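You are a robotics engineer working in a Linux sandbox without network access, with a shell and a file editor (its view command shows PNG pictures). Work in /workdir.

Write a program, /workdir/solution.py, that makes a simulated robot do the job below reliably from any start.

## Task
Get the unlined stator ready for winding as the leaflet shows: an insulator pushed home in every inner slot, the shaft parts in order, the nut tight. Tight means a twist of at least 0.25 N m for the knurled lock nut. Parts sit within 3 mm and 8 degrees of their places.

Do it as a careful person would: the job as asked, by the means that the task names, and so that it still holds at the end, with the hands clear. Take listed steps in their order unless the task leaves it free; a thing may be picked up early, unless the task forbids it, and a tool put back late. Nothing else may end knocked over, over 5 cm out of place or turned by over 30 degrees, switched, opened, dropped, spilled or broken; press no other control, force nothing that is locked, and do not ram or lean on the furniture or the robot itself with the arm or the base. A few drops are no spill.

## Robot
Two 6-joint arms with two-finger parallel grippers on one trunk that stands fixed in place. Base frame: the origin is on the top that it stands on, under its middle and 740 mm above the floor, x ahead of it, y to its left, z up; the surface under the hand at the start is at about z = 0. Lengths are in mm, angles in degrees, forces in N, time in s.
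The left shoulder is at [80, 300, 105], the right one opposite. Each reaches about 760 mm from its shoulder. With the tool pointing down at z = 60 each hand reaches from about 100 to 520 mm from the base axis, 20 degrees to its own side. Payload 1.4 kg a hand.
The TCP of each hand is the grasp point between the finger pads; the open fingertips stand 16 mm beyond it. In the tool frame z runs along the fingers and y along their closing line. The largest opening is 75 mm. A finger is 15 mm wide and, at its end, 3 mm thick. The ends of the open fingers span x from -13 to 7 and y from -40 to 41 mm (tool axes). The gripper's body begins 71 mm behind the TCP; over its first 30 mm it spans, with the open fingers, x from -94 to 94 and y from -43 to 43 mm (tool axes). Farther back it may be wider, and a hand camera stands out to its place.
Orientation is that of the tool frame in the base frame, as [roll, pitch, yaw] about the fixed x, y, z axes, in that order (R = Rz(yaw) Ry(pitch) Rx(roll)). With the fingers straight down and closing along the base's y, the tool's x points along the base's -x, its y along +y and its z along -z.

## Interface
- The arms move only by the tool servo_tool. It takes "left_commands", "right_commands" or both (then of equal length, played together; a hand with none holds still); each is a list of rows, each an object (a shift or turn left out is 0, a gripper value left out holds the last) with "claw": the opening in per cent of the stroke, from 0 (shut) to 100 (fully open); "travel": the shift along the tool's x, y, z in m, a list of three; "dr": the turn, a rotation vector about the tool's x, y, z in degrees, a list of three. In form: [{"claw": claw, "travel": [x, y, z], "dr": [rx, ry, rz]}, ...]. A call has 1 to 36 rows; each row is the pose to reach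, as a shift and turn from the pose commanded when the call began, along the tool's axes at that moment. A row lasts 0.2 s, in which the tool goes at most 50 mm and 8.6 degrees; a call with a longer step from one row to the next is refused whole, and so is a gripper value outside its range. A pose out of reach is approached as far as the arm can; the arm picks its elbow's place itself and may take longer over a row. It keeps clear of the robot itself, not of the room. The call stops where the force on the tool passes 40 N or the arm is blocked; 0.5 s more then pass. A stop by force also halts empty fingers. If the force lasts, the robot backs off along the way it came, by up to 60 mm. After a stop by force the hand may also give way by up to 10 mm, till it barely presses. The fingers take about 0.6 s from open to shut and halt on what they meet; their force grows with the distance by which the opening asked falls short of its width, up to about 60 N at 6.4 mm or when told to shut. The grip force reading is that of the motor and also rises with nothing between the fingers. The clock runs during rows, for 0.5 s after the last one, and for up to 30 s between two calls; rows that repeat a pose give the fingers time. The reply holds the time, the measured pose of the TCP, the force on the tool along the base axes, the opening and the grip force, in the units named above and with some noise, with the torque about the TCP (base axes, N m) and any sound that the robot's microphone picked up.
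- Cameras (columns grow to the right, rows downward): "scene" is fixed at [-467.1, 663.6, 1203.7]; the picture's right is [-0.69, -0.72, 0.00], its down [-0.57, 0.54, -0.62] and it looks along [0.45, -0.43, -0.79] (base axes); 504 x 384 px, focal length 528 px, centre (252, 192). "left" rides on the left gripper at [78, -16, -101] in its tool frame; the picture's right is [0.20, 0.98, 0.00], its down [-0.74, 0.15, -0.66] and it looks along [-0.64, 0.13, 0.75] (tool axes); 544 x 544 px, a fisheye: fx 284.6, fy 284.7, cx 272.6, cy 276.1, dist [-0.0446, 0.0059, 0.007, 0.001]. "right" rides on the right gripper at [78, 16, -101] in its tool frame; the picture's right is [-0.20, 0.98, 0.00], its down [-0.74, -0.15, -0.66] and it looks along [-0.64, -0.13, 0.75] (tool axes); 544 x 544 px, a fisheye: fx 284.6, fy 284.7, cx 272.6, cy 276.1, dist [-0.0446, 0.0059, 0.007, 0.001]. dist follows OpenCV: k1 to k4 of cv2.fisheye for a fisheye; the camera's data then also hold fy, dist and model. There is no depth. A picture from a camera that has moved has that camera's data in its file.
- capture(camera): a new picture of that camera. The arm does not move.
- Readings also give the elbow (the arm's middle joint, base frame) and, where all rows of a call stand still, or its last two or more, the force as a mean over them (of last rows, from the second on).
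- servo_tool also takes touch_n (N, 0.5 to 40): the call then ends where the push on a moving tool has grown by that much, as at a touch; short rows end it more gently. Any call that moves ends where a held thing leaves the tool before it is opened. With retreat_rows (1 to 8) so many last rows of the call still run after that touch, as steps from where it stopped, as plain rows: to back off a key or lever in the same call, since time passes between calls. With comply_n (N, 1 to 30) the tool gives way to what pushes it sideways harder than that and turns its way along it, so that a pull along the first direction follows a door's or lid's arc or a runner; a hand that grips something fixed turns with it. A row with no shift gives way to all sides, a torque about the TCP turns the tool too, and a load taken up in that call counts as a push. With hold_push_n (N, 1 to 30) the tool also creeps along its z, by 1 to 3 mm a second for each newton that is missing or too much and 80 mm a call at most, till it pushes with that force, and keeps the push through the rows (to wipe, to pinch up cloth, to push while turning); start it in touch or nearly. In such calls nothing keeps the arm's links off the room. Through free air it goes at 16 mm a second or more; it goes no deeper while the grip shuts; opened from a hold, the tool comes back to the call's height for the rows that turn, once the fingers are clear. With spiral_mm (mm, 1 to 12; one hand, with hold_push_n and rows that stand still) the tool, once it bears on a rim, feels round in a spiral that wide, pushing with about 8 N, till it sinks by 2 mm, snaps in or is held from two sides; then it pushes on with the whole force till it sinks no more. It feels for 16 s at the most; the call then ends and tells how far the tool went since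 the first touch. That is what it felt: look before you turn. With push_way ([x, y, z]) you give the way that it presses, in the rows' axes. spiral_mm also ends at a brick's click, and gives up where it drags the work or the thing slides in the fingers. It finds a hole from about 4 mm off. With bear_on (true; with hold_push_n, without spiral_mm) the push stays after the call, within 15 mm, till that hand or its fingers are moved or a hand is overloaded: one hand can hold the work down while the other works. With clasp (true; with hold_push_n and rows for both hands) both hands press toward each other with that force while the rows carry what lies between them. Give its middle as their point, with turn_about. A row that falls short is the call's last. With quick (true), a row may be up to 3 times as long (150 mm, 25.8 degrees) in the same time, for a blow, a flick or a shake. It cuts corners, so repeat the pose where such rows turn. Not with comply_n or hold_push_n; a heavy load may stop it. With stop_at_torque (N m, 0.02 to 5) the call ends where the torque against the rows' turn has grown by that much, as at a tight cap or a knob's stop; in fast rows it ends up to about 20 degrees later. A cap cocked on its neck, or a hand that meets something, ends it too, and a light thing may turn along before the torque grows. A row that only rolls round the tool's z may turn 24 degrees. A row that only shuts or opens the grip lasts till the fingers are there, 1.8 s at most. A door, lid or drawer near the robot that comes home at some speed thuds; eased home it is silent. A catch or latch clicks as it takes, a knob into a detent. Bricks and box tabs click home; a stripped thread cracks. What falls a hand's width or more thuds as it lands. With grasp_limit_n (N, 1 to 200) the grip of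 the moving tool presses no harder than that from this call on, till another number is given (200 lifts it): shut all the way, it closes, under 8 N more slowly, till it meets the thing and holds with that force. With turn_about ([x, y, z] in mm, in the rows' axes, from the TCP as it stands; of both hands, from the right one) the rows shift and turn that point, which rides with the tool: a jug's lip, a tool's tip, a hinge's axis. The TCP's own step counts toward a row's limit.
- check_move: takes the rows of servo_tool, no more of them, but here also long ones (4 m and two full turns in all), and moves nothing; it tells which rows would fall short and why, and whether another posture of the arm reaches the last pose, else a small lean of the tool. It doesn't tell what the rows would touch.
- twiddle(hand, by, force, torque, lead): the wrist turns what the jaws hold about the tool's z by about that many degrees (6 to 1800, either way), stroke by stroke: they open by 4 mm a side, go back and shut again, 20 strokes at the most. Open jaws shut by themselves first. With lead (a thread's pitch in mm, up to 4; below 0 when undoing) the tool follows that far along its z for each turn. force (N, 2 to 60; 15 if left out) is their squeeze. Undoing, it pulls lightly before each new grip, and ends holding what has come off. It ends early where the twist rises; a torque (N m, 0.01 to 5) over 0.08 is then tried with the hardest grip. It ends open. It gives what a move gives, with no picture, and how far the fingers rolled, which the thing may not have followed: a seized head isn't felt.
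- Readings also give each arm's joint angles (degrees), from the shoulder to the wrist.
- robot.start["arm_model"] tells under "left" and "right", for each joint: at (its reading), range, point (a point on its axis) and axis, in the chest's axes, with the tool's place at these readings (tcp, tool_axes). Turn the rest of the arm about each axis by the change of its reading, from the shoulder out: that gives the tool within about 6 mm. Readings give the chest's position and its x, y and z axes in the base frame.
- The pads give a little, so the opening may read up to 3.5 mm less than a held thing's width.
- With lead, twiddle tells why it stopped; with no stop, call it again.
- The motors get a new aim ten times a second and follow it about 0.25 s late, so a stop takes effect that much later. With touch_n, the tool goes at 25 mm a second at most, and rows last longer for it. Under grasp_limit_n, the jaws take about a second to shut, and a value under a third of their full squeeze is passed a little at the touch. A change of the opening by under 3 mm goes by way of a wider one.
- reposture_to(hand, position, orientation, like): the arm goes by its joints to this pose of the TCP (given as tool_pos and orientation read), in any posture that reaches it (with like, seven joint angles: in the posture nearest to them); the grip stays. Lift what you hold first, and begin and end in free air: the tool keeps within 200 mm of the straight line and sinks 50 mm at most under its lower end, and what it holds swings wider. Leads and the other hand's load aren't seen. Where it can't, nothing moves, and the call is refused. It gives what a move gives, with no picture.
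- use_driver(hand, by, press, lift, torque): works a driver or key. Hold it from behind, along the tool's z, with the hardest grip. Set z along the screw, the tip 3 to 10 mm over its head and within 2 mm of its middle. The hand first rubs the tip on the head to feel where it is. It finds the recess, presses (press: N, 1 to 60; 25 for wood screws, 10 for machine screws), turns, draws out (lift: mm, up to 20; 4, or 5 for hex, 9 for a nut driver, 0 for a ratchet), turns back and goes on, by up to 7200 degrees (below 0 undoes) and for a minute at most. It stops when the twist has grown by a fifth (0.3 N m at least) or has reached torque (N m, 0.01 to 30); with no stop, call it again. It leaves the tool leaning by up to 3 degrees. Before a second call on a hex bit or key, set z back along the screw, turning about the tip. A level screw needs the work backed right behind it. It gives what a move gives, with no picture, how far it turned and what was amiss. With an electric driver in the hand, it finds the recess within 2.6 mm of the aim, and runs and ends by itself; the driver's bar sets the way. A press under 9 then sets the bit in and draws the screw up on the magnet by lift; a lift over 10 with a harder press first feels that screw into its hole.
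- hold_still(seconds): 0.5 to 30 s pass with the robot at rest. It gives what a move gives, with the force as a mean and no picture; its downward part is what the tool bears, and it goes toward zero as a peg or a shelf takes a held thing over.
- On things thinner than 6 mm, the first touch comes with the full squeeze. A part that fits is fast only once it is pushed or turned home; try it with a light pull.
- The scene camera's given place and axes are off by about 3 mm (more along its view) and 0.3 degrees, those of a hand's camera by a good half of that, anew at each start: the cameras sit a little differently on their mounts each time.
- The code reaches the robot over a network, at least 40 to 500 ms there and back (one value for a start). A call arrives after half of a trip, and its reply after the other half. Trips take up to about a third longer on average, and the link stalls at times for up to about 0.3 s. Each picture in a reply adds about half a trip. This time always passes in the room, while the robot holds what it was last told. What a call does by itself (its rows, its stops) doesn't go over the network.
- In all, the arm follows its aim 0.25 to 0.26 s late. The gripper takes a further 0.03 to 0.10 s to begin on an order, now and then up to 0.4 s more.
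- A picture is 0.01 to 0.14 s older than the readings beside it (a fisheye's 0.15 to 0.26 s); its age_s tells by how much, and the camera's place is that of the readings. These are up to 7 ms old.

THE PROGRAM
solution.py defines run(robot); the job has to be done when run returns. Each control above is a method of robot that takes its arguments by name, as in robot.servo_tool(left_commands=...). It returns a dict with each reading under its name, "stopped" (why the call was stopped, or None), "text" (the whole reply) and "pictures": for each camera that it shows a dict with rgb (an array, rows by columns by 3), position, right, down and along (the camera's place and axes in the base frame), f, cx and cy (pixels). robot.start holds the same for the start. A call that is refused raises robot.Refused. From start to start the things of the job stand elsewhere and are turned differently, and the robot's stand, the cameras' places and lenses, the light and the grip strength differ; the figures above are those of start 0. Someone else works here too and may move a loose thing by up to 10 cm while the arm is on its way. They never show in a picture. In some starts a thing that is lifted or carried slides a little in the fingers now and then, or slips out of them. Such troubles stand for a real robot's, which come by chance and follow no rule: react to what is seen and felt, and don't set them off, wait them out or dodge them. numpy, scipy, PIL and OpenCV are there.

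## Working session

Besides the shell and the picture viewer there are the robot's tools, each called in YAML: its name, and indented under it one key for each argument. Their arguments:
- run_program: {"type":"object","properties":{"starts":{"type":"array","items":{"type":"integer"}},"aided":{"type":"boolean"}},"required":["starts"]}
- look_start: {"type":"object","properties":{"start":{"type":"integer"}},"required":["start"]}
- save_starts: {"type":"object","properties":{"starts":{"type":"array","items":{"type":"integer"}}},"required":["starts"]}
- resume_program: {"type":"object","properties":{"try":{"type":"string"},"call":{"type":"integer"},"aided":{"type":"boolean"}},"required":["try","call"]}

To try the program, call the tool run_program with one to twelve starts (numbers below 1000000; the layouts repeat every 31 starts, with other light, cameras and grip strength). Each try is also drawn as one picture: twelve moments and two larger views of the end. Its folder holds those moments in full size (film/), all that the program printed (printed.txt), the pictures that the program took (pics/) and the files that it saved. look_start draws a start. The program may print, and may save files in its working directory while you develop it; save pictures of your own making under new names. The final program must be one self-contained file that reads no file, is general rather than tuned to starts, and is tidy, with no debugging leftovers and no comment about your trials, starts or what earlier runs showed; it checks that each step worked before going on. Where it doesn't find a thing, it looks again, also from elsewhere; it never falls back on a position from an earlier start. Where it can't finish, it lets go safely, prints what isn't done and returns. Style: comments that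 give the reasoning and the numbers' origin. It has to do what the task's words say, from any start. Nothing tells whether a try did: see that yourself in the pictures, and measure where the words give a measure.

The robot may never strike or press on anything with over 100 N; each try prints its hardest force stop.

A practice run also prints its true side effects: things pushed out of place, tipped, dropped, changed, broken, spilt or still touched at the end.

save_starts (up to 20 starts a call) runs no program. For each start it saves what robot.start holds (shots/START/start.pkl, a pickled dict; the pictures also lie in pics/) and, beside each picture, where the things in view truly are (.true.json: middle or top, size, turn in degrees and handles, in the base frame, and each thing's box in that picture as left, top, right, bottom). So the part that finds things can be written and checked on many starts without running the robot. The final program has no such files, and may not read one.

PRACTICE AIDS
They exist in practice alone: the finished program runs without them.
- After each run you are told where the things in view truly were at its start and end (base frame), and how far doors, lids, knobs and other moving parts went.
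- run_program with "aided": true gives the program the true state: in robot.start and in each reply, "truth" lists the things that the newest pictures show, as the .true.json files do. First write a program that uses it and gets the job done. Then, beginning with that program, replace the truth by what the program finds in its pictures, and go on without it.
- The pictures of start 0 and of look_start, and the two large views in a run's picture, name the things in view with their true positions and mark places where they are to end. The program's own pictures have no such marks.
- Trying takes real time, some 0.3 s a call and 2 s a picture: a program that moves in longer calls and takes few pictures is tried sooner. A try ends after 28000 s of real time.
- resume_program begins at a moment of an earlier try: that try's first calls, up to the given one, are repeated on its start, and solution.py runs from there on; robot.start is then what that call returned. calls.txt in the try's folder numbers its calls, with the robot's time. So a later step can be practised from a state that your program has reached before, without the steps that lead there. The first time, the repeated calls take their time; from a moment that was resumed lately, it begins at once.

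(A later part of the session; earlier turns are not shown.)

```bash
cd /workdir && cat src/e_arm.py src/d_parts.py
```

```text
# -------------------------------------------------------------------- arms

PINCH = np.array([-3.0, 0.0, 11.0])    # the middle of the pads near their tips, in the tool frame
# Friction holds a moving joint this far behind its command (measured from the readings).
FRICTION_LAG = np.array([0.25, 0.6, 0.5, 0.45, 0.5, 0.4])
# What may be wrong with an arm's readings, with the usual value and the spread of each, as fitted
# to hand-camera pictures: joint offsets, play in the gears, sag per N m of weight, the camera's
# seat (mm, degrees), and the shift and tilt of the whole arm.
OFFSET, PLAY, SAG, SEAT, FOOT = slice(0, 6), slice(6, 12), slice(12, 18), slice(18, 24), slice(24, 29)
USUAL_ERROR = np.r_[[0, 0.25, 0.15, 0, 0, 0], [0.1, 0.04, 0.01, 0.01, 0.06, 0.01],
                    [0, 0.04, 0, 0.34, 0.76, 0], [0, 0, 0, 0, 0, 0], [0, 0, -0.6, -0.1, -0.55]]
ERROR_SPREAD = np.r_[[0.5, 0.4, 0.3, 3.0, 2.2, 2.5], [0.04] * 6, [0.01, 0.03, 0.04, 0.15, 0.15, 0.01],
                     [1.8, 1.6, 1.8, 0.15, 0.15, 0.15], [0.9, 1.1, 1.1, 0.2, 0.25]]
# In this posture the errors turn the tool but hardly shift it, as if the arms were zeroed there.
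HOME = np.array([0.5, 25.1, 74.5, 81.0, 89.3, 0.5])
PARK = np.array([-60.0, -10, 92, 82, 90, 0])               # high up, and swung out to the arm's own side
STIFFNESS = np.radians([80.0, 80, 80, 10, 10, 10])           # N m for each degree off the command
# Joints that hardly turn in a short approach are wound up by this much first, so that
# their friction always acts the same way.
WIND_UP = np.array([1.0, 0.8, 0, 0, 1.5, 2.0])
LINK_WEIGHTS = np.array([14.0, 10.0, 4.5, 4.0, 8.0])        # N, rough: the sag factors absorb the scale


class Mishap(Exception):
    """Something didn't go as planned; the text says what."""


class NoWay(Mishap):
    """A move was given up before it began, for lack of room or reach."""


def weight_torques(side, q):
    """The torque of the arm's own weight on each joint, in N m."""
    tool, points, axes = chain(side, q)
    middles = np.r_[(points[1:4] + points[2:5]) / 2, points[4] + np.outer([20, 80], tool.R[:, 2])]
    levers = np.array([LINK_WEIGHTS[max(j - 1, 0):] @ (middles[max(j - 1, 0):] - points[j]) for j in range(6)])
    return (axes[:, 1] * levers[:, 0] - axes[:, 0] * levers[:, 1]) / 1000


class Stance:
    """An arm's joint readings, with the way that each joint last went."""

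    def __init__(self, side, q, way):
        self.side, self.q, self.way, self.torques = side, q, way.copy(), weight_torques(side, q)

    def angles(self, model):
        errors = model.errors
        return self.q + errors[OFFSET] - errors[PLAY] * self.way + errors[SAG] * self.torques

    def camera(self, model):
        return model.foot * forward(self.side, self.angles(model)) * model.seat


class ArmModel:
    """One guess at an arm's reading errors, with the frames that follow from it."""

    def __init__(self, side, errors):
        self.errors, self.seat = errors, camera_mount(side).nudged(errors[SEAT])
        foot = np.r_[errors[FOOT], 0] - [0, 0, 0, 0, errors[OFFSET][1], 0]
        true_home = forward(side, Stance(side, HOME, np.zeros(6)).angles(self))
        self.foot = Pose(forward(side, HOME).p).nudged(foot) * Pose(-true_home.p)


class Arm:
    """Moves one arm in true coordinates, making up for its reading errors and its friction."""

    def __init__(self, robot, name):
        self.robot, self.name, self.side = robot, name, 1 if name == "left" else -1
        self.model = ArmModel(self.side, USUAL_ERROR)
        self.way = np.zeros(6)
        self.read(robot.start)
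        self.command = self.q.copy()       # as joint readings; the robot never reports it
        self.trim = np.zeros(6)            # what the last careful approach had to add to the command
        self.adrift = False                # whether a stop has left the command uncertain
        self.burden = 0.0                  # the weight of what the hand carries, in N
        self.claw = 75.0                   # the opening asked for
        self.barred = []                   # commands at which, the robot says, it would meet itself

    def read(self, reply):
        value = lambda key: np.array(reply[f"{self.name}_{key}"], float)
        R = Rotation.from_euler("xyz", value("orientation"), degrees=True).as_matrix()
        q = inverse(self.side, Pose(value("tool_pos"), R))
        self.q = np.delete(value("joint angles"), 2) if q is None else q
        self.force, self.torque = value("ft_force"), value("wrist_torque")
        self.opening, self.squeeze, self.reply = float(value("grip_width")), float(value("grip_force")), reply

    @property
    def angles(self):
        return Stance(self.side, self.q, self.way).angles(self.model)

    @property
    def tool(self):
        return self.place(self.angles)

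    def place(self, angles):
        return self.model.foot * forward(self.side, angles)

    def solve(self, pose):
        return inverse(self.side, self.model.foot.inv() * pose)

    def reading_for(self, angles):
        """What the motors read at these true angles, the play aside."""
        return angles - self.model.errors[OFFSET] - self.model.errors[SAG] * weight_torques(self.side, angles)

    def springs(self, angles, point):
        """How far each joint's command must lead it for each N and each N m exerted at this point of the tool."""
        tool, joints, axes = chain(self.side, angles)
        return np.c_[np.cross(axes, (tool.out(point) - joints) / 1000), axes] / STIFFNESS[:, None]

    def room(self, angles):
        return -180.0 if angles is None else joint_room(angles - self.model.errors[OFFSET])

    def look(self):
        picture = self.robot.capture(camera=self.name)["pictures"][self.name]
        u, _, v = np.linalg.svd(np.array([picture[k] for k in ("right", "down", "along")]).T)
        q = inverse(self.side, Pose(picture["position"], u @ v) * camera_mount(self.side).inv())
        self.q = self.q if q is None else q
        return View(picture, self, Stance(self.side, self.q, self.way))

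    def send(self, commands, ask=False, **options):
        """Play these joint commands as rows; with ask, only once the robot has said that they keep clear of it."""
        for first in range(0, len(commands), 36):
            origin, rows = forward(self.side, self.command).inv(), []
            for command in commands[first:first + 36]:
                step = origin * forward(self.side, command)
                rows.append({"travel": (step.p / 1000).tolist(), "dr": to_rotvec(step.R).tolist(),
                             "claw": float(np.clip(self.claw / 0.75, 0, 100))})
            move = {f"{self.name}_commands": rows}
            try:
                clash = ask and re.search(r"row (\d+): the arm would meet", self.robot.check_move(**move)["text"])
                if clash:
                    self.barred.append(commands[first + int(clash[1]) - 1])
                    log('barred', self.name, self.barred[-1], forward(self.side, self.barred[-1]).p)  #DBG
                    raise NoWay(f"the {self.name} arm would come too near the robot itself")
                self.read(self.robot.servo_tool(**move, **options))
            except self.robot.Refused as refusal:
                raise Mishap(f"the {self.name} arm refused a move: {refusal}") from refusal
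            self.command = command
            trouble = self.reply["stopped"] or next((key for key in self.reply if "out of reach" in key), None)
            if trouble:
                # The robot now takes about the pose that it has reached as its command.
                self.command, self.adrift = self.q.copy(), True
                raise Mishap(f"the {self.name} arm stopped: {trouble}")

    def follow(self, path, rest=0, **options):
        """Go through these true joint angles, a row each, and rest for some rows at the last."""
        if any(self.room(angles) < -3 for angles in path):
            raise NoWay(f"the {self.name} arm can't reach that far")
        commands, turned, way = [], self.angles, self.way
        for angles in path:
            moved = abs(angles - turned) > 0.15
            way = np.where(moved, np.sign(angles - turned), way)
            turned = np.where(moved, angles, turned)
            command = self.reading_for(angles) + (FRICTION_LAG + self.model.errors[PLAY]) * way + self.trim \
                + self.springs(angles, PINCH)[:, 2] * self.burden
            commands.append(np.clip(command, JOINT_LOW + 0.3, JOINT_HIGH - 0.3))
        self.send(self.within_row_limits(commands) + commands[-1:] * rest, **options)
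        self.way = way

    def within_row_limits(self, commands):
        rows = [self.command]
        for command in commands:
            last = rows[-1]
            shift, turn = forward(self.side, last).apart(forward(self.side, command))
            count = max(1, math.ceil(shift / 44), math.ceil(turn / 8))
            rows += [last + (command - last) * (i + 1) / count for i in range(count)]
        return rows[1:]

    def line(self, start, goal, step):
        """Joint angles along a straight line of the tool, in steps of that many mm."""
        shift, turn = start.apart(goal)
        count = max(1, math.ceil(shift / step), math.ceil(turn / 7))
        return [self.solve(start.toward(goal, (i + 1) / count)) for i in range(count)]

    def between(self, a, b, shift, turn):
        """Joint angles from a, which is left out, to b, in steps that shift and turn the tool about so far."""
        poses = [forward(self.side, a + (b - a) * t) for t in np.linspace(0, 1, 5)]
        count = max(1, math.ceil(4 * max(max(np.divide(p.apart(q), (shift, turn))) for p, q in zip(poses, poses[1:]))))
        return [a + (b - a) * (i + 1) / count for i in range(count)]

    def travel(self, corners, rest=0):
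        """Go by the joints through these corners, or as near them as the joints' ranges allow."""
        offset = self.model.errors[OFFSET]
        corners = [np.clip(corner, JOINT_LOW + offset + 1, JOINT_HIGH + offset - 1) for corner in corners]
        legs = zip([self.angles] + corners, corners)
        self.follow([angles for a, b in legs for angles in self.between(a, b, 40, 7.5)], rest, ask=True)

    def shift(self, by, step=6.0):
        self.follow(self.line(self.tool, self.tool.moved(by), step))

    def settle(self, goal, back, within):
        """Bring the tool to this pose from a little way back. Friction scatters each approach by a
        millimetre or so; after a larger miss it is made again, with part of the miss made up for."""
        start, aim, trim = goal.moved(back), self.solve(goal), self.trim
        if min(self.room(aim), self.room(self.solve(start))) < 0:
            raise NoWay(f"the {self.name} arm can't reach that far")
        wound = self.solve(start)
        wound += WIND_UP * np.where(wound < aim - 0.1, -1, 1) * (abs(wound - aim) < 1.0)
        for attempt in range(5):
            self.follow(self.line(self.tool, start, 15)[:-1] + [wound] * 2 + self.line(start, goal, 4), 2, ask=not attempt)
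            miss, off = aim - self.angles, self.tool.p - goal.p
            log('settle', norm(off), miss, self.trim)  #DBG
            if self.adrift:
                self.command, self.adrift = self.command - miss, False
            else:
                self.trim = np.clip(self.trim + miss * (0.6 if norm(off) > within else 0.2), -1, 1)
            if norm(off) < within:
                return
            within += 0.15
        if norm(off) > 4:
            self.trim = trim
            raise Mishap(f"something is in the {self.name} hand's way")

    def press(self, tools, loads, point, rest=1, **options):
        """Go through these tool poses, with the springs of the joints stretched so far that the tool
        bears on what it meets with these loads: a force (N) at this point of it, then a torque (N m)."""
        path = [self.solve(tool) for tool in tools]
        if any(angles is None for angles in path):
            raise NoWay(f"the {self.name} arm can't reach that far")
        self.follow([angles + self.springs(angles, point)[:, :len(load)] @ load for angles, load in zip(path, loads)],
                    rest, **options)

    def grip(self, opening, **options):
        """Work the jaws, with the command set where the arm is, as it creeps toward any other."""
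        self.claw = opening
        self.send([self.q + self.trim + self.springs(self.q, PINCH)[:, 2] * self.burden], **options)
        # A row that shifts the command doesn't wait for the jaws. The lightest grip used reads 11 N.
        for _ in range(3):
            if abs(self.opening - opening) > 1.5 and self.squeeze < 8:
                self.send([self.command])


# ------------------------------------------------------- parts in pictures

def trace(view, pose, corners, count):
    """Points spread evenly round a convex body's outline, their outward normals in the picture,
    and a test for pixels that the body covers."""
    uv = view.pixels(pose.out(corners))
    loop = cv2.convexHull(uv.astype(np.float32), returnPoints=False)[:, 0]
    after = np.roll(loop, -1)
    sides = uv[after] - uv[loop]
    lengths = np.linalg.norm(sides, axis=1) + 1e-9
    along = (np.arange(count) + 0.5) / count * lengths.sum()
    k = np.searchsorted(np.cumsum(lengths), along)
    share = 1 - (np.cumsum(lengths)[k] - along) / lengths[k]
    normals = sides[:, ::-1] * [1, -1] / lengths[:, None]

    def covers(pixels):
        return ((pixels[:, None] - uv[loop]) * normals).sum(2).max(1) < 0.3

    return corners[loop[k]] + share[:, None] * (corners[after[k]] - corners[loop[k]]), normals[k], covers


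def outline(view, shape, pose):
    """The edges that a part shows in a view: points in its frame, and their normals in the picture."""
    traces, edges = [trace(view, pose, solid, 48) for solid in shape.solids], []
    for own in traces:
        shown = np.ones(48, bool)
        for other in traces:
            if other is not own:
                shown &= ~other[2](view.pixels(pose.out(own[0])))
        edges.append((own[0][shown], own[1][shown]))
    sight = pose.into(view.pose.p) - shape.middle
    if abs(sight[2]) > 0.35 * norm(sight):
        end = (shape.height if sight[2] > 0 else 0) * UP
        bore, normals, _ = trace(view, pose, shape.bore + end, 20 if shape.tint is WHITE else 32)
        edges.append((bore, -normals))
        if shape.tint is not WHITE:
            edges.append(trace(view, pose, circle(shape.radius) + end, 32)[:2])
    return [np.concatenate(column) for column in zip(*edges)]


def open_outline(view, shape, pose, least=0.5):
    """The outline without what the hand or the picture's edge hides; None if too little is left."""
    points, normals = outline(view, shape, pose)
    shown = view.shows(pose.out(points))
    return (points[shown], normals[shown]) if shown.mean() > least else None


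def slopes(image, blur):
    image = cv2.GaussianBlur(image, (0, 0), blur)
    return cv2.Sobel(image, -1, 1, 0) / 8, cv2.Sobel(image, -1, 0, 1) / 8


class Edges:
    """The edges in the piece of a picture round a point. A clear one counts for nearly 1.

    An insulator is whiter than all round it, so its edges have a known sign. The rings are shiny
    or dark, and any change of colour counts for them: their edge directions are kept as doubled angles.
    """

    def __init__(self, view, shape, point, blur, reach=20.0):
        scale = 1.25 * view.focal[0] / norm(point - view.pose.p)
        half = min(260, int(scale * (norm(np.ptp(shape.corners, axis=0)) / 2 + reach)) + 6)
        middle = np.clip(np.round(view.pixels(point)), 0, 543)
        piece = np.log(cv2.getRectSubPix(view.rgb, (2 * half + 1,) * 2, tuple(middle)) + np.float32(12))
        self.corner, self.signed = middle - half, shape.tint is WHITE
        knee = 0.1 / math.hypot(blur, 1.0)
        if self.signed:
            x, y = slopes(piece @ np.float32(shape.tint), blur)
            self.field = -np.dstack([x, y]) / np.sqrt(x * x + y * y + knee ** 2)[..., None]
        else:
            x, y = slopes(piece @ np.float32([[0.4, 1.2, -0.7], [0.4, -1.2, -0.7], [0.2, 0, 1.4]]), blur)
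            power = (x * x + y * y).sum(2) + 1e-9
            self.field = (np.dstack([(x * x - y * y).sum(2), 2 * (x * y).sum(2)])
                          / np.sqrt(power * (power + knee ** 2))[..., None])

    def score(self, pixels, normals):
        """The mean match of each row of outline pixels."""
        field = cv2.remap(self.field, (pixels - self.corner).astype(np.float32), None, cv2.INTER_LINEAR)
        x, y = normals.T
        if not self.signed:
            x, y = x * x - y * y, 2 * x * y
        match = field[..., 0] * x + field[..., 1] * y
        return np.where(match > 0, match * np.sqrt(abs(match)), 0.3 * match).mean(1)


def refine(view, shape, pose, ways, pivot, steps=(1.5, 0.8, 0.8, 0.4, 0.4, 0.2, 0.1), cost=0.0, least=0.5):
    """Slide and turn a pose along these ways (rows of shift and turn about the pivot) to fit best.

    Each unit gone along a way takes cost times its square off the match.
    """
    def moved(x):
        return Pose(pivot).nudged(x @ ways) * Pose(-pivot) * pose

    edges, gone = Edges(view, shape, pose.out(shape.middle), 0.8), np.zeros(len(ways))
    tries = np.array(list(itertools.product((0, -1, 1), repeat=len(ways))))
    for number, step in enumerate(steps):
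        if number % 3 == 0:
            shown = open_outline(view, shape, moved(gone), least)
            if shown is None:
                return 0.0, pose
            origin, base = gone, view.pixels(moved(gone).out(shown[0]))
            drifts = np.array([view.pixels(moved(gone + e).out(shown[0])) - base for e in np.eye(len(ways))])
        options = gone + step * tries
        scores = edges.score(base + np.tensordot(options - origin, drifts, 1), shown[1])
        best = (scores - cost * (options ** 2).sum(1)).argmax()
        gone = options[best]
    return float(scores[best]), moved(gone)


def settle_on_floor(view, shape, pose):
    """Refine the place and the turn of a part that rests on something level."""
    ways = np.array([[1, 0, 0, 0, 0, 0], [0, 1, 0, 0, 0, 0], [0, 0, 0, 0, 0, 4.0]])
    is_round = shape is not INSULATOR and pose.R[2, 2] > 0.9
    return refine(view, shape, pose, ways[:2] if is_round else ways, pose.out(shape.middle))


def best_match(view, shape, poses, reach):
    """Try these poses, each shifted level by up to reach. Gives the best one's match and pose."""
    edges, found = Edges(view, shape, poses[0].out(shape.middle), 1.2, reach + 8), []
    shifts = grid(reach, min(1.5, max(1.0, reach / 7))).reshape(-1, 3)
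    for pose in poses:
        shown = open_outline(view, shape, pose)
        if shown is not None:
            middle = pose.out(shape.middle)
            slides = view.pixels(middle + shifts) - view.pixels(middle)
            scores = edges.score(view.pixels(pose.out(shown[0]))[None] + slides[:, None], shown[1])
            found.append((scores.max(), pose.moved(shifts[scores.argmax()])))
    found.sort(key=lambda f: -f[0])
    return max([settle_on_floor(view, shape, pose) for score, pose in found[:4] if score > 0.8 * found[0][0]],
               key=lambda f: f[0], default=(0.0, poses[0]))


def rest_poses(view, shape, pixel, floor, rests):
    """The ways in which a part whose middle shows at this pixel may rest on that floor."""
    poses = []
    for R in rests:
        height = shape.resting(R, shape.middle, floor).out(shape.middle)[2]
        span = 360 if shape is INSULATOR else 180 if R[2, 2] < 0.9 else 1
        poses += [shape.resting(rot_z(yaw) @ R, view.ground(pixel, height), floor) for yaw in range(0, span, 15)]
    return poses


def rise_over(views, shape, seat, rises):
    """How well these views bear out a part at one of these heights over its seat, and which that is."""
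    middle, scores, play = seat.out(shape.middle), [], grid(0.6, 0.6).reshape(-1, 3)
    for view in views:
        shown = open_outline(view, shape, seat)
        if shown is not None:
            places = seat.out(shown[0]) + (np.multiply.outer(rises, UP)[:, None] + play).reshape(-1, 1, 3)
            scores.append(Edges(view, shape, middle, 0.8, 28).score(view.pixels(places), shown[1]).reshape(len(rises), -1))
    if not scores:
        return 0.0, 0.0
    # The shaft may hide a part from one side, so the worst of several views is left out.
    scores = np.sort(scores, 0)[len(scores) > 2:].mean(0).max(1)
    return float(scores.max()), float(rises[scores.argmax()])


def notch_turn(view, pose):
    """How far the plate's notches are turned from where this pose has them, and how clearly they show."""
    angles = np.arange(0, 360, SLOT_STEP / 8)
    points = pose.out(polar(np.array([[24.5], [25.5], [26.5]]), angles) + PLATE.height * UP)
    shade = -np.log(view.sample(view.rgb, points) + np.float32(12)) @ np.float32(PLATE.tint)
    teeth = (shade.mean(0) * np.exp(1j * np.radians(SLOTS * angles))).reshape(SLOTS, 8).mean(1)
    teeth = teeth[view.shows(points).all(0).reshape(SLOTS, 8).all(1)]
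    if len(teeth) < 3:
        return 0.0, 0.0
    votes = (teeth / (abs(teeth) + 0.02)).mean()
    return math.degrees(np.angle(votes)) / SLOTS, abs(votes)
```

```bash
cd /workdir && cat src/a_geometry.py src/b_shapes.py; cat tmp/p1.py tmp/p6.py tmp/sum1.py
```

```text
import collections
import contextlib
import functools
import itertools
import math
import re

import cv2
import numpy as np
from scipy.optimize import least_squares, linear_sum_assignment
from scipy.spatial import ConvexHull
from scipy.spatial.transform import Rotation

# Lengths are in mm and angles in degrees throughout.

# ---------------------------------------------------------------- geometry

UP = np.array([0.0, 0.0, 1.0])
DOWN = np.diag([-1.0, 1.0, -1.0])      # tool axes with the fingers straight down


def rot_x(a):
    c, s = math.cos(math.radians(a)), math.sin(math.radians(a))
    return np.array([[1, 0, 0], [0, c, -s], [0, s, c]])


def rot_y(a):
    c, s = math.cos(math.radians(a)), math.sin(math.radians(a))
    return np.array([[c, 0, s], [0, 1, 0], [-s, 0, c]])


def rot_z(a):
    c, s = math.cos(math.radians(a)), math.sin(math.radians(a))
    return np.array([[c, -s, 0], [s, c, 0], [0, 0, 1]])


def from_rotvec(v):
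    return cv2.Rodrigues(np.radians(np.asarray(v, float)))[0]


def to_rotvec(R):
    return Rotation.from_matrix(R).as_rotvec(degrees=True)


def norm(v):
    return float(np.linalg.norm(v))


def wrap(a, period=360.0):
    return (a + period / 2) % period - period / 2


def heading(v):
    return math.degrees(math.atan2(v[1], v[0]))


def polar(radius, angle):
    a = np.radians(angle)
    return np.stack([radius * np.cos(a), radius * np.sin(a), 0 * a * radius], -1)


class Pose:
    """A rigid frame: place p and axes R (as columns)."""

    def __init__(self, p, R=np.eye(3)):
        self.p, self.R = np.array(p, float), R

    def __mul__(self, other):
        return Pose(self.p + self.R @ other.p, self.R @ other.R)

    def inv(self):
        return Pose(-self.R.T @ self.p, self.R.T)

    def out(self, points):
        """Points given in this frame, in the parent frame."""
        return np.asarray(points, float) @ self.R.T + self.p

    def into(self, points):
        return (np.asarray(points, float) - self.p) @ self.R

    def moved(self, shift):
        return Pose(self.p + shift, self.R)

    def nudged(self, x):
        """Shifted by x[:3] and turned about its own origin by the rotation vector x[3:]."""
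        return Pose(self.p + x[:3], from_rotvec(x[3:6]) @ self.R)

    def toward(self, other, t):
        turn = from_rotvec(t * to_rotvec(other.R @ self.R.T))
        return Pose(self.p + t * (other.p - self.p), turn @ self.R)

    def apart(self, other):
        return norm(self.p - other.p), norm(to_rotvec(self.R @ other.R.T))


# -------------------------------------------------------------- kinematics
# Link lengths and joint ranges are those of robot.start["arm_model"], taken at the
# readings (0, 0, 90, 0, 90, 0). The two arms mirror each other; side is +1 for the left.

JOINT_LOW = np.array([-148.0, -88, 2, -88, 2, -118])
JOINT_HIGH = np.array([173.0, 118, 175, 88, 178, 118])
FLANGE = np.array([[0, 0, 1.0], [0, 1, 0], [-1, 0, 0]])


def shoulder(side):
    return np.array([60.0, 300.0 * side, 105.0])


def chain(side, q):
    """The tool's pose, a point on each joint's axis, and the axes."""
    R1 = rot_z(-side * q[0])
    p2 = shoulder(side) + 20 * R1[:, 0]
    p3 = p2 + 264 * (R1 @ rot_y(q[1]))[:, 2]
    p4 = p3 + R1 @ rot_y(q[1] + q[2] - 90) @ [245, 0, 60]
    R4 = R1 @ rot_y(q[1] + q[2] + q[3] - 90)
    p5 = p4 + 74 * R4[:, 0]
    R5 = R4 @ rot_z(side * (q[4] - 90))
    R6 = R5 @ rot_x(-side * q[5])
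    axes = [-side * UP, R1[:, 1], R1[:, 1], R1[:, 1], side * R4[:, 2], -side * R5[:, 0]]
    return (Pose(p5 + R6 @ [166.3, 0, -44], R6 @ FLANGE),
            np.array([shoulder(side), p2, p3, p4, p5, p5]), np.array(axes))


def forward(side, q):
    return chain(side, q)[0]


def inverse(side, pose):
    """Joint angles (elbow up) for a tool pose, or None if it lies too far off."""
    wrist = pose.p - 166.3 * pose.R[:, 2] - 44 * pose.R[:, 0] - shoulder(side)
    azimuth = heading(wrist)
    M = rot_z(-azimuth) @ pose.R @ FLANGE.T
    pitch = wrap(heading([M[0, 0], -M[2, 0]]) - 90) + 90
    sway = math.degrees(math.asin(max(-1.0, min(1.0, M[1, 0]))))
    M = rot_z(-sway) @ rot_y(-pitch) @ M
    r = math.hypot(wrist[0], wrist[1]) - 20 - 74 * math.cos(math.radians(pitch))
    z = wrist[2] + 74 * math.sin(math.radians(pitch))
    span = math.hypot(r, z)
    cosine = (264 ** 2 + span ** 2 - 245 ** 2 - 60 ** 2) / (2 * 264 * span)
    if abs(cosine) > 1:
        return None
    q2 = math.atan2(r, z) - math.acos(cosine)
    forearm = heading([r - 264 * math.sin(q2), 264 * math.cos(q2) - z]) + heading([245, 60])
    q2 = math.degrees(q2)
    return np.array([-side * azimuth, q2, forearm - q2 + 90, pitch - forearm,
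                     90 + side * sway, -side * heading([M[1, 1], M[2, 1]])])


def joint_room(q):
    """Degrees left before the nearest end of a joint's range."""
    return -180.0 if q is None else float(min((q - JOINT_LOW).min(), (JOINT_HIGH - q).min()))


def camera_mount(side):
    """The hand camera in the tool frame, as specified."""
    u, _, v = np.linalg.svd([[0.2030 * side, -0.7385, -0.6430],
                             [0.9792, 0.1535 * side, 0.1328 * side],
                             [0.0, -0.6566, 0.7543]])
    return Pose([78.0, -16.0 * side, -101.0], u @ v)


# ------------------------------------------------------------------ shapes
# Sizes were measured in hand-camera pictures, against the arms' own travel.

SLOTS = 14
SLOT_STEP = 360.0 / SLOTS
CORE_RADIUS, CORE_BOTTOM, CORE_TOP = 76.0, 58.0, 78.5
EYELET_CIRCLE, EYELET_RADIUS = 65.6, 5.3       # the white liners of the outer slots, flush with the core
SLOT_CIRCLE = 50.1                     # the middle of each inner slot's wide end
SHAFT_RADIUS, SHAFT_TOP = 7.5, 164.0
EYELETS = polar(EYELET_CIRCLE, np.arange(SLOTS) * SLOT_STEP) + CORE_TOP * UP


def circle(radius):
    return polar(radius, np.arange(0, 360, 10.0))


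def teardrop(radius):
    """An insulator's outline round the middle of its wide end; the narrow end lies toward -x."""
    flank = 90 + TAPER
    return np.r_[polar(radius, np.linspace(-flank, flank, 15)),
                 polar(radius - 3.1, np.linspace(flank, 360 - flank, 9)) - [TEARDROP_LENGTH, 0, 0]]


def resting_axes(down):
    """The axes of a part that rests with this direction of its own frame down."""
    down = np.array(down) / norm(down)
    axis = np.cross(UP, down)
    return from_rotvec((axis / norm(axis) if norm(axis) else np.array([1, 0, 0]))
                       * math.degrees(math.acos(-down[2])))


class Shape:
    """A kind of part. Its frame has the origin in its foot and z along its bore.

    tint weighs the logs of red, green and blue so that the part is lighter than all that lies
    round it, by about contrast; downs are the directions on which it can rest.
    """

    def __init__(self, name, layers, bore, tint, contrast, downs, period=0.0):
        self.name, self.bore, self.tint, self.contrast, self.period = name, bore, tint, contrast, period
        self.solids = [np.r_[outline + low * UP, outline + high * UP] for outline, low, high in layers]
        self.corners = np.concatenate(self.solids)
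        self.middle = (self.corners.min(0) + self.corners.max(0)) / 2
        self.height, self.radius = self.corners[:, 2].max(), self.corners[:, 0].max()
        self.rests = [resting_axes(down) for down in downs]

    def resting(self, R, middle, floor):
        """The pose with these axes that has its middle over that point and lies on the floor."""
        p = middle - R @ self.middle
        return Pose([p[0], p[1], floor - (self.corners @ R[2]).min()], R)


def ring(name, diameter, height, bore, tint, contrast, period=0.0):
    return Shape(name, [(circle(diameter / 2), 0, height)], circle(bore / 2), tint, contrast,
                 [(0, 0, -1), (1, 0, 0)], period)


TEARDROP_LENGTH, TAPER = 11.9, 15.0    # between the middles of the two round ends; a flank's slant
BODY_LENGTH = 21.5                     # what goes into the slot; the cuff stays above the core
WHITE = (0.5, -2.0, 2.5)
# Lying, an insulator rests on its cuff and its foot, so 3.7 degrees off level.
INSULATOR = Shape("insulator", [(teardrop(7.4), BODY_LENGTH, 32.0), (teardrop(6.0), 0, BODY_LENGTH)],
                  teardrop(4.8), WHITE, 0.5,
                  [(0, 0, -1), (-0.26, 0.97, -0.065), (-0.26, -0.97, -0.065), (1, 0, -0.065), (0, 0, 1)], 360.0)
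CUFF = Shape("cuff", [(teardrop(7.4), BODY_LENGTH, 32.0)], teardrop(4.8), WHITE, 0.5, [])     # what shows of one in its slot
GUARD = ring("red hub guard", 52, 12, 19.5, (1, -1, 0), 0.9)
SPACER = ring("brass spacer", 24.5, 34, 15.5, (0.6, 0.4, -1), 0.7)
PLATE = ring("green index plate", 53, 10, 15.5, (-0.3, 1.6, -0.8), 0.6, SLOT_STEP)
COLLAR = ring("black collar", 30, 20, 15.5, (0.8, -1.8, 0), 1.0)
NUT = ring("lock nut", 36, 14, 15.0, (1.0, -1.2, 1.2), 0.5)
SHAFT_PARTS = [GUARD, SPACER, PLATE, COLLAR, NUT]      # in the leaflet's order
WEIGHTS = {INSULATOR: 0.0, GUARD: 0.25, SPACER: 0.75, PLATE: 1.0, COLLAR: 0.6, NUT: 0.7}   # N, from the wrist's sag


class Solids:
    """Some convex bodies, each given by its corners."""

    def __init__(self, bodies):
        faces = [np.unique(ConvexHull(body).equations.round(5), axis=0) for body in bodies]
        self.corners, self.faces = np.concatenate(bodies), np.concatenate(faces)
        self.firsts = np.cumsum([0] + [len(f) for f in faces[:-1]])

    def outside(self, points):
        return points @ self.faces[:, :3].T + self.faces[:, 3]

    def gap(self, points):
        """How far the nearest of these points is from the bodies, or a little less."""
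        return float(np.maximum.reduceat(self.outside(points), self.firsts, 1).min()) if len(points) else 99.0

    def hide(self, eye, points, margin):
        """Which points lie behind one of the bodies, grown by margin, as seen from eye."""
        near, far = self.outside(eye) - margin, self.outside(points) - margin
        cross = near / (near - far + 1e-9)
        enter = np.maximum.reduceat(np.where(far < near, cross, 0), self.firsts, 1)
        leave = np.minimum.reduceat(np.where(far >= near, cross, 1), self.firsts, 1)
        return (enter < np.minimum(leave, 1)).any(1)


def block(xs, ys, zs):
    return np.array(list(itertools.product(xs, ys, zs)), float)


def finger_bodies(opening):
    """The fingers in the tool frame: flat wedges, 3 mm thick at the tip and 25 mm at the root."""
    profile = [(6, 16), (10, -65), (-97, -65), (-97, -53), (-9, 16)]
    finger = np.array([(x, opening / 2 + thick * (3 + 0.28 * (16 - z)), z) for x, z in profile for thick in (0, 1)])
    return [finger, finger * [1, -1, 1], block((-100, 10), (-43, 43), (-65, -101))]


@functools.cache
def fingers(opening):
    return Solids(finger_bodies(opening))


@functools.cache
def hand(side, opening):
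    """The whole hand in the tool frame: fingers and palm, wrist, camera and its stalk."""
    wrist = np.array([[x - 44, y, z] for x, y, _ in polar(36.0, np.arange(0, 360, 45.0)) for z in (-100, -200)])
    return Solids(finger_bodies(opening) + [wrist, block((68, 110), (-31 * side, -side), (-97, -139)),
                                            block((-20, 72), (-31 * side, 15 * side), (-108, -139))])


exec(open('dev/off.py').read())
def dry(arms,sc,verbose=True):
    pl=Planner(sc,arms);last=arms[0];t0=time.time();log=[]
    for a in arms: a.q=PARK.copy()
    for shape in [INSULATOR]+SHAFT_PARTS:
        for n in range(40):
            if not any(t.shape is shape for t in sc.things): break
            st=pl.next_step(shape,last)
            if st is None: log.append('STUCK %s %s'%(shape.name,[(t.middle.round(),t.upright) for t in sc.things if t.shape is shape]));sc.things=[t for t in sc.things if t.shape is not shape];break
            a=last=st.arm;th=st.thing;cloud=sc.obstacles(th)
            c,tool=pl.on_bench((a,st.grasp),shape,th.pose,th.floor,cloud,3,2.5-pl.daring)
            a.opening=st.grasp.opening;up=overlook(a,tool,a.opening,cloud);r=route(a,up,sc.obstacles()) if up is not None else None
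            flag=('' if r else ' NOROUTE1')+(' DARING' if pl.daring else '')
            a.q=a.reading_for(a.solve(tool.moved(pl.way_out(shape,th.pose,th.floor))));a.opening=st.grasp.width
            sc.things.remove(th)
            load=Solids([st.grasp.tool.into(block(*zip(shape.corners.min(0),shape.corners.max(0))))])
            if isinstance(st.target,Pose):
                g=raised(a,pl.on_bench((a,st.grasp),shape,st.target,0,cloud)[1],30);tg='bench(%d,%d,%s)'%(*st.target.p[:2],'up' if st.target.R[2,2]>.9 else 'lying')
            elif st.target is None:
                cs=pl.on_shaft(a,st.grasp.tool,shape,np.arange(14)*SLOT_STEP);k=min(cs,key=cs.get);g=a.solve(sc.stator*Pose(184*UP,rot_z(k))*st.grasp.tool);tg='shaft[%d]'%len(cs)
            else: g=a.solve(sc.slot(st.target).moved(HOVER*UP)*st.grasp.tool);tg='s%d'%st.target
            r=route(a,g,sc.obstacles(),load);flag+='' if r else ' NOROUTE2'
            a.q=a.reading_for(g)
            if isinstance(st.target,Pose): th.pose,th.floor=st.target,0.0;sc.things.append(th)
            elif st.target is None: sc.stack.append(shape)
            else:
                sc.lined.add(st.target); pa,home=pl.push_hold(st.target,a)
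                if pa is None: flag+=' NOPUSH'
                else:
                    ang=(sc.slot(st.target)*home).apart(a.tool)[1]
                    if pa is not a or ang>25: flag+=' push%s%d'%('' if pa is a else 'OTHER',ang)
            R=st.grasp.tool.R
            log.append('%s%s%d/%d>%s c%.1f%s'%(shape.name[0],a.name[0].upper(),heading(-R[:,0]),round(math.degrees(math.asin(R[2,0]*-1))),tg,c,flag))
    print('  %.0fs'%(time.time()-t0),len(log),' | '.join(log))
if __name__=='__main__':
  for run in RUNS[int(sys.argv[1])::2]:
    arms,stator,views,truth=rebuild(run);print(run[-7:]);dry(arms,scene_of(run,stator))
import sys
exec(open('tmp/p1.py').read().split("if __name__")[0])
def from_state(path):
    st=pickle.load(open(path,'rb')); arms=[]
    for n,v in st['arms'].items():
        a=Arm.__new__(Arm); a.name=n; a.side=1 if n=='left' else -1; a.model=ArmModel(a.side,v[0]); a.barred=[]; a.way=np.zeros(6); a.claw=0; a.opening=0; a.q=PARK.copy(); arms.append(a)
    sc=Scene(Pose(*st['stator'])); sh=MAP.shape[:2]
    sc.things=[Thing(_ALL[i],Pose(*p),f) for i,p,f,n in st['things']]
    sc.lined,sc.stack,sc.racks,sc.boards=set(st['lined']),[_ALL[i] for i in st['stack']],[Pose(*r) for r in st['racks']],st['boards']
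    sc.clear,sc.behind=(np.unpackbits(st[k])[:sh[0]*sh[1]].reshape(sh)>0 for k in ('clear','behind'))
    return arms,sc
def first_state(run): return min(glob.glob(run+'/state_*.pkl'),key=lambda f:int(f.split('_')[-1][:-4]))
if __name__=='__main__':
  runs=[r for r in sorted(glob.glob('runs/'+sys.argv[1])) if glob.glob(r+'/state_*')]
  for run in runs[int(sys.argv[2])::2]:
    print(run[-7:]); dry(*from_state(first_state(run)))
import sys,re
for l in sys.stdin:
    if l.startswith('  '):
        p=l.split('|'); print(p[0].split()[:2], 'relays',sum('bench' in x for x in p), 'turnpush',sum('push' in x for x in p), [x.strip()[:90] for x in p if re.search('STUCK|NOROUTE|DARING|NOPUSH|OTHER',x)])
    else: print(l.strip(),end=' ')
```

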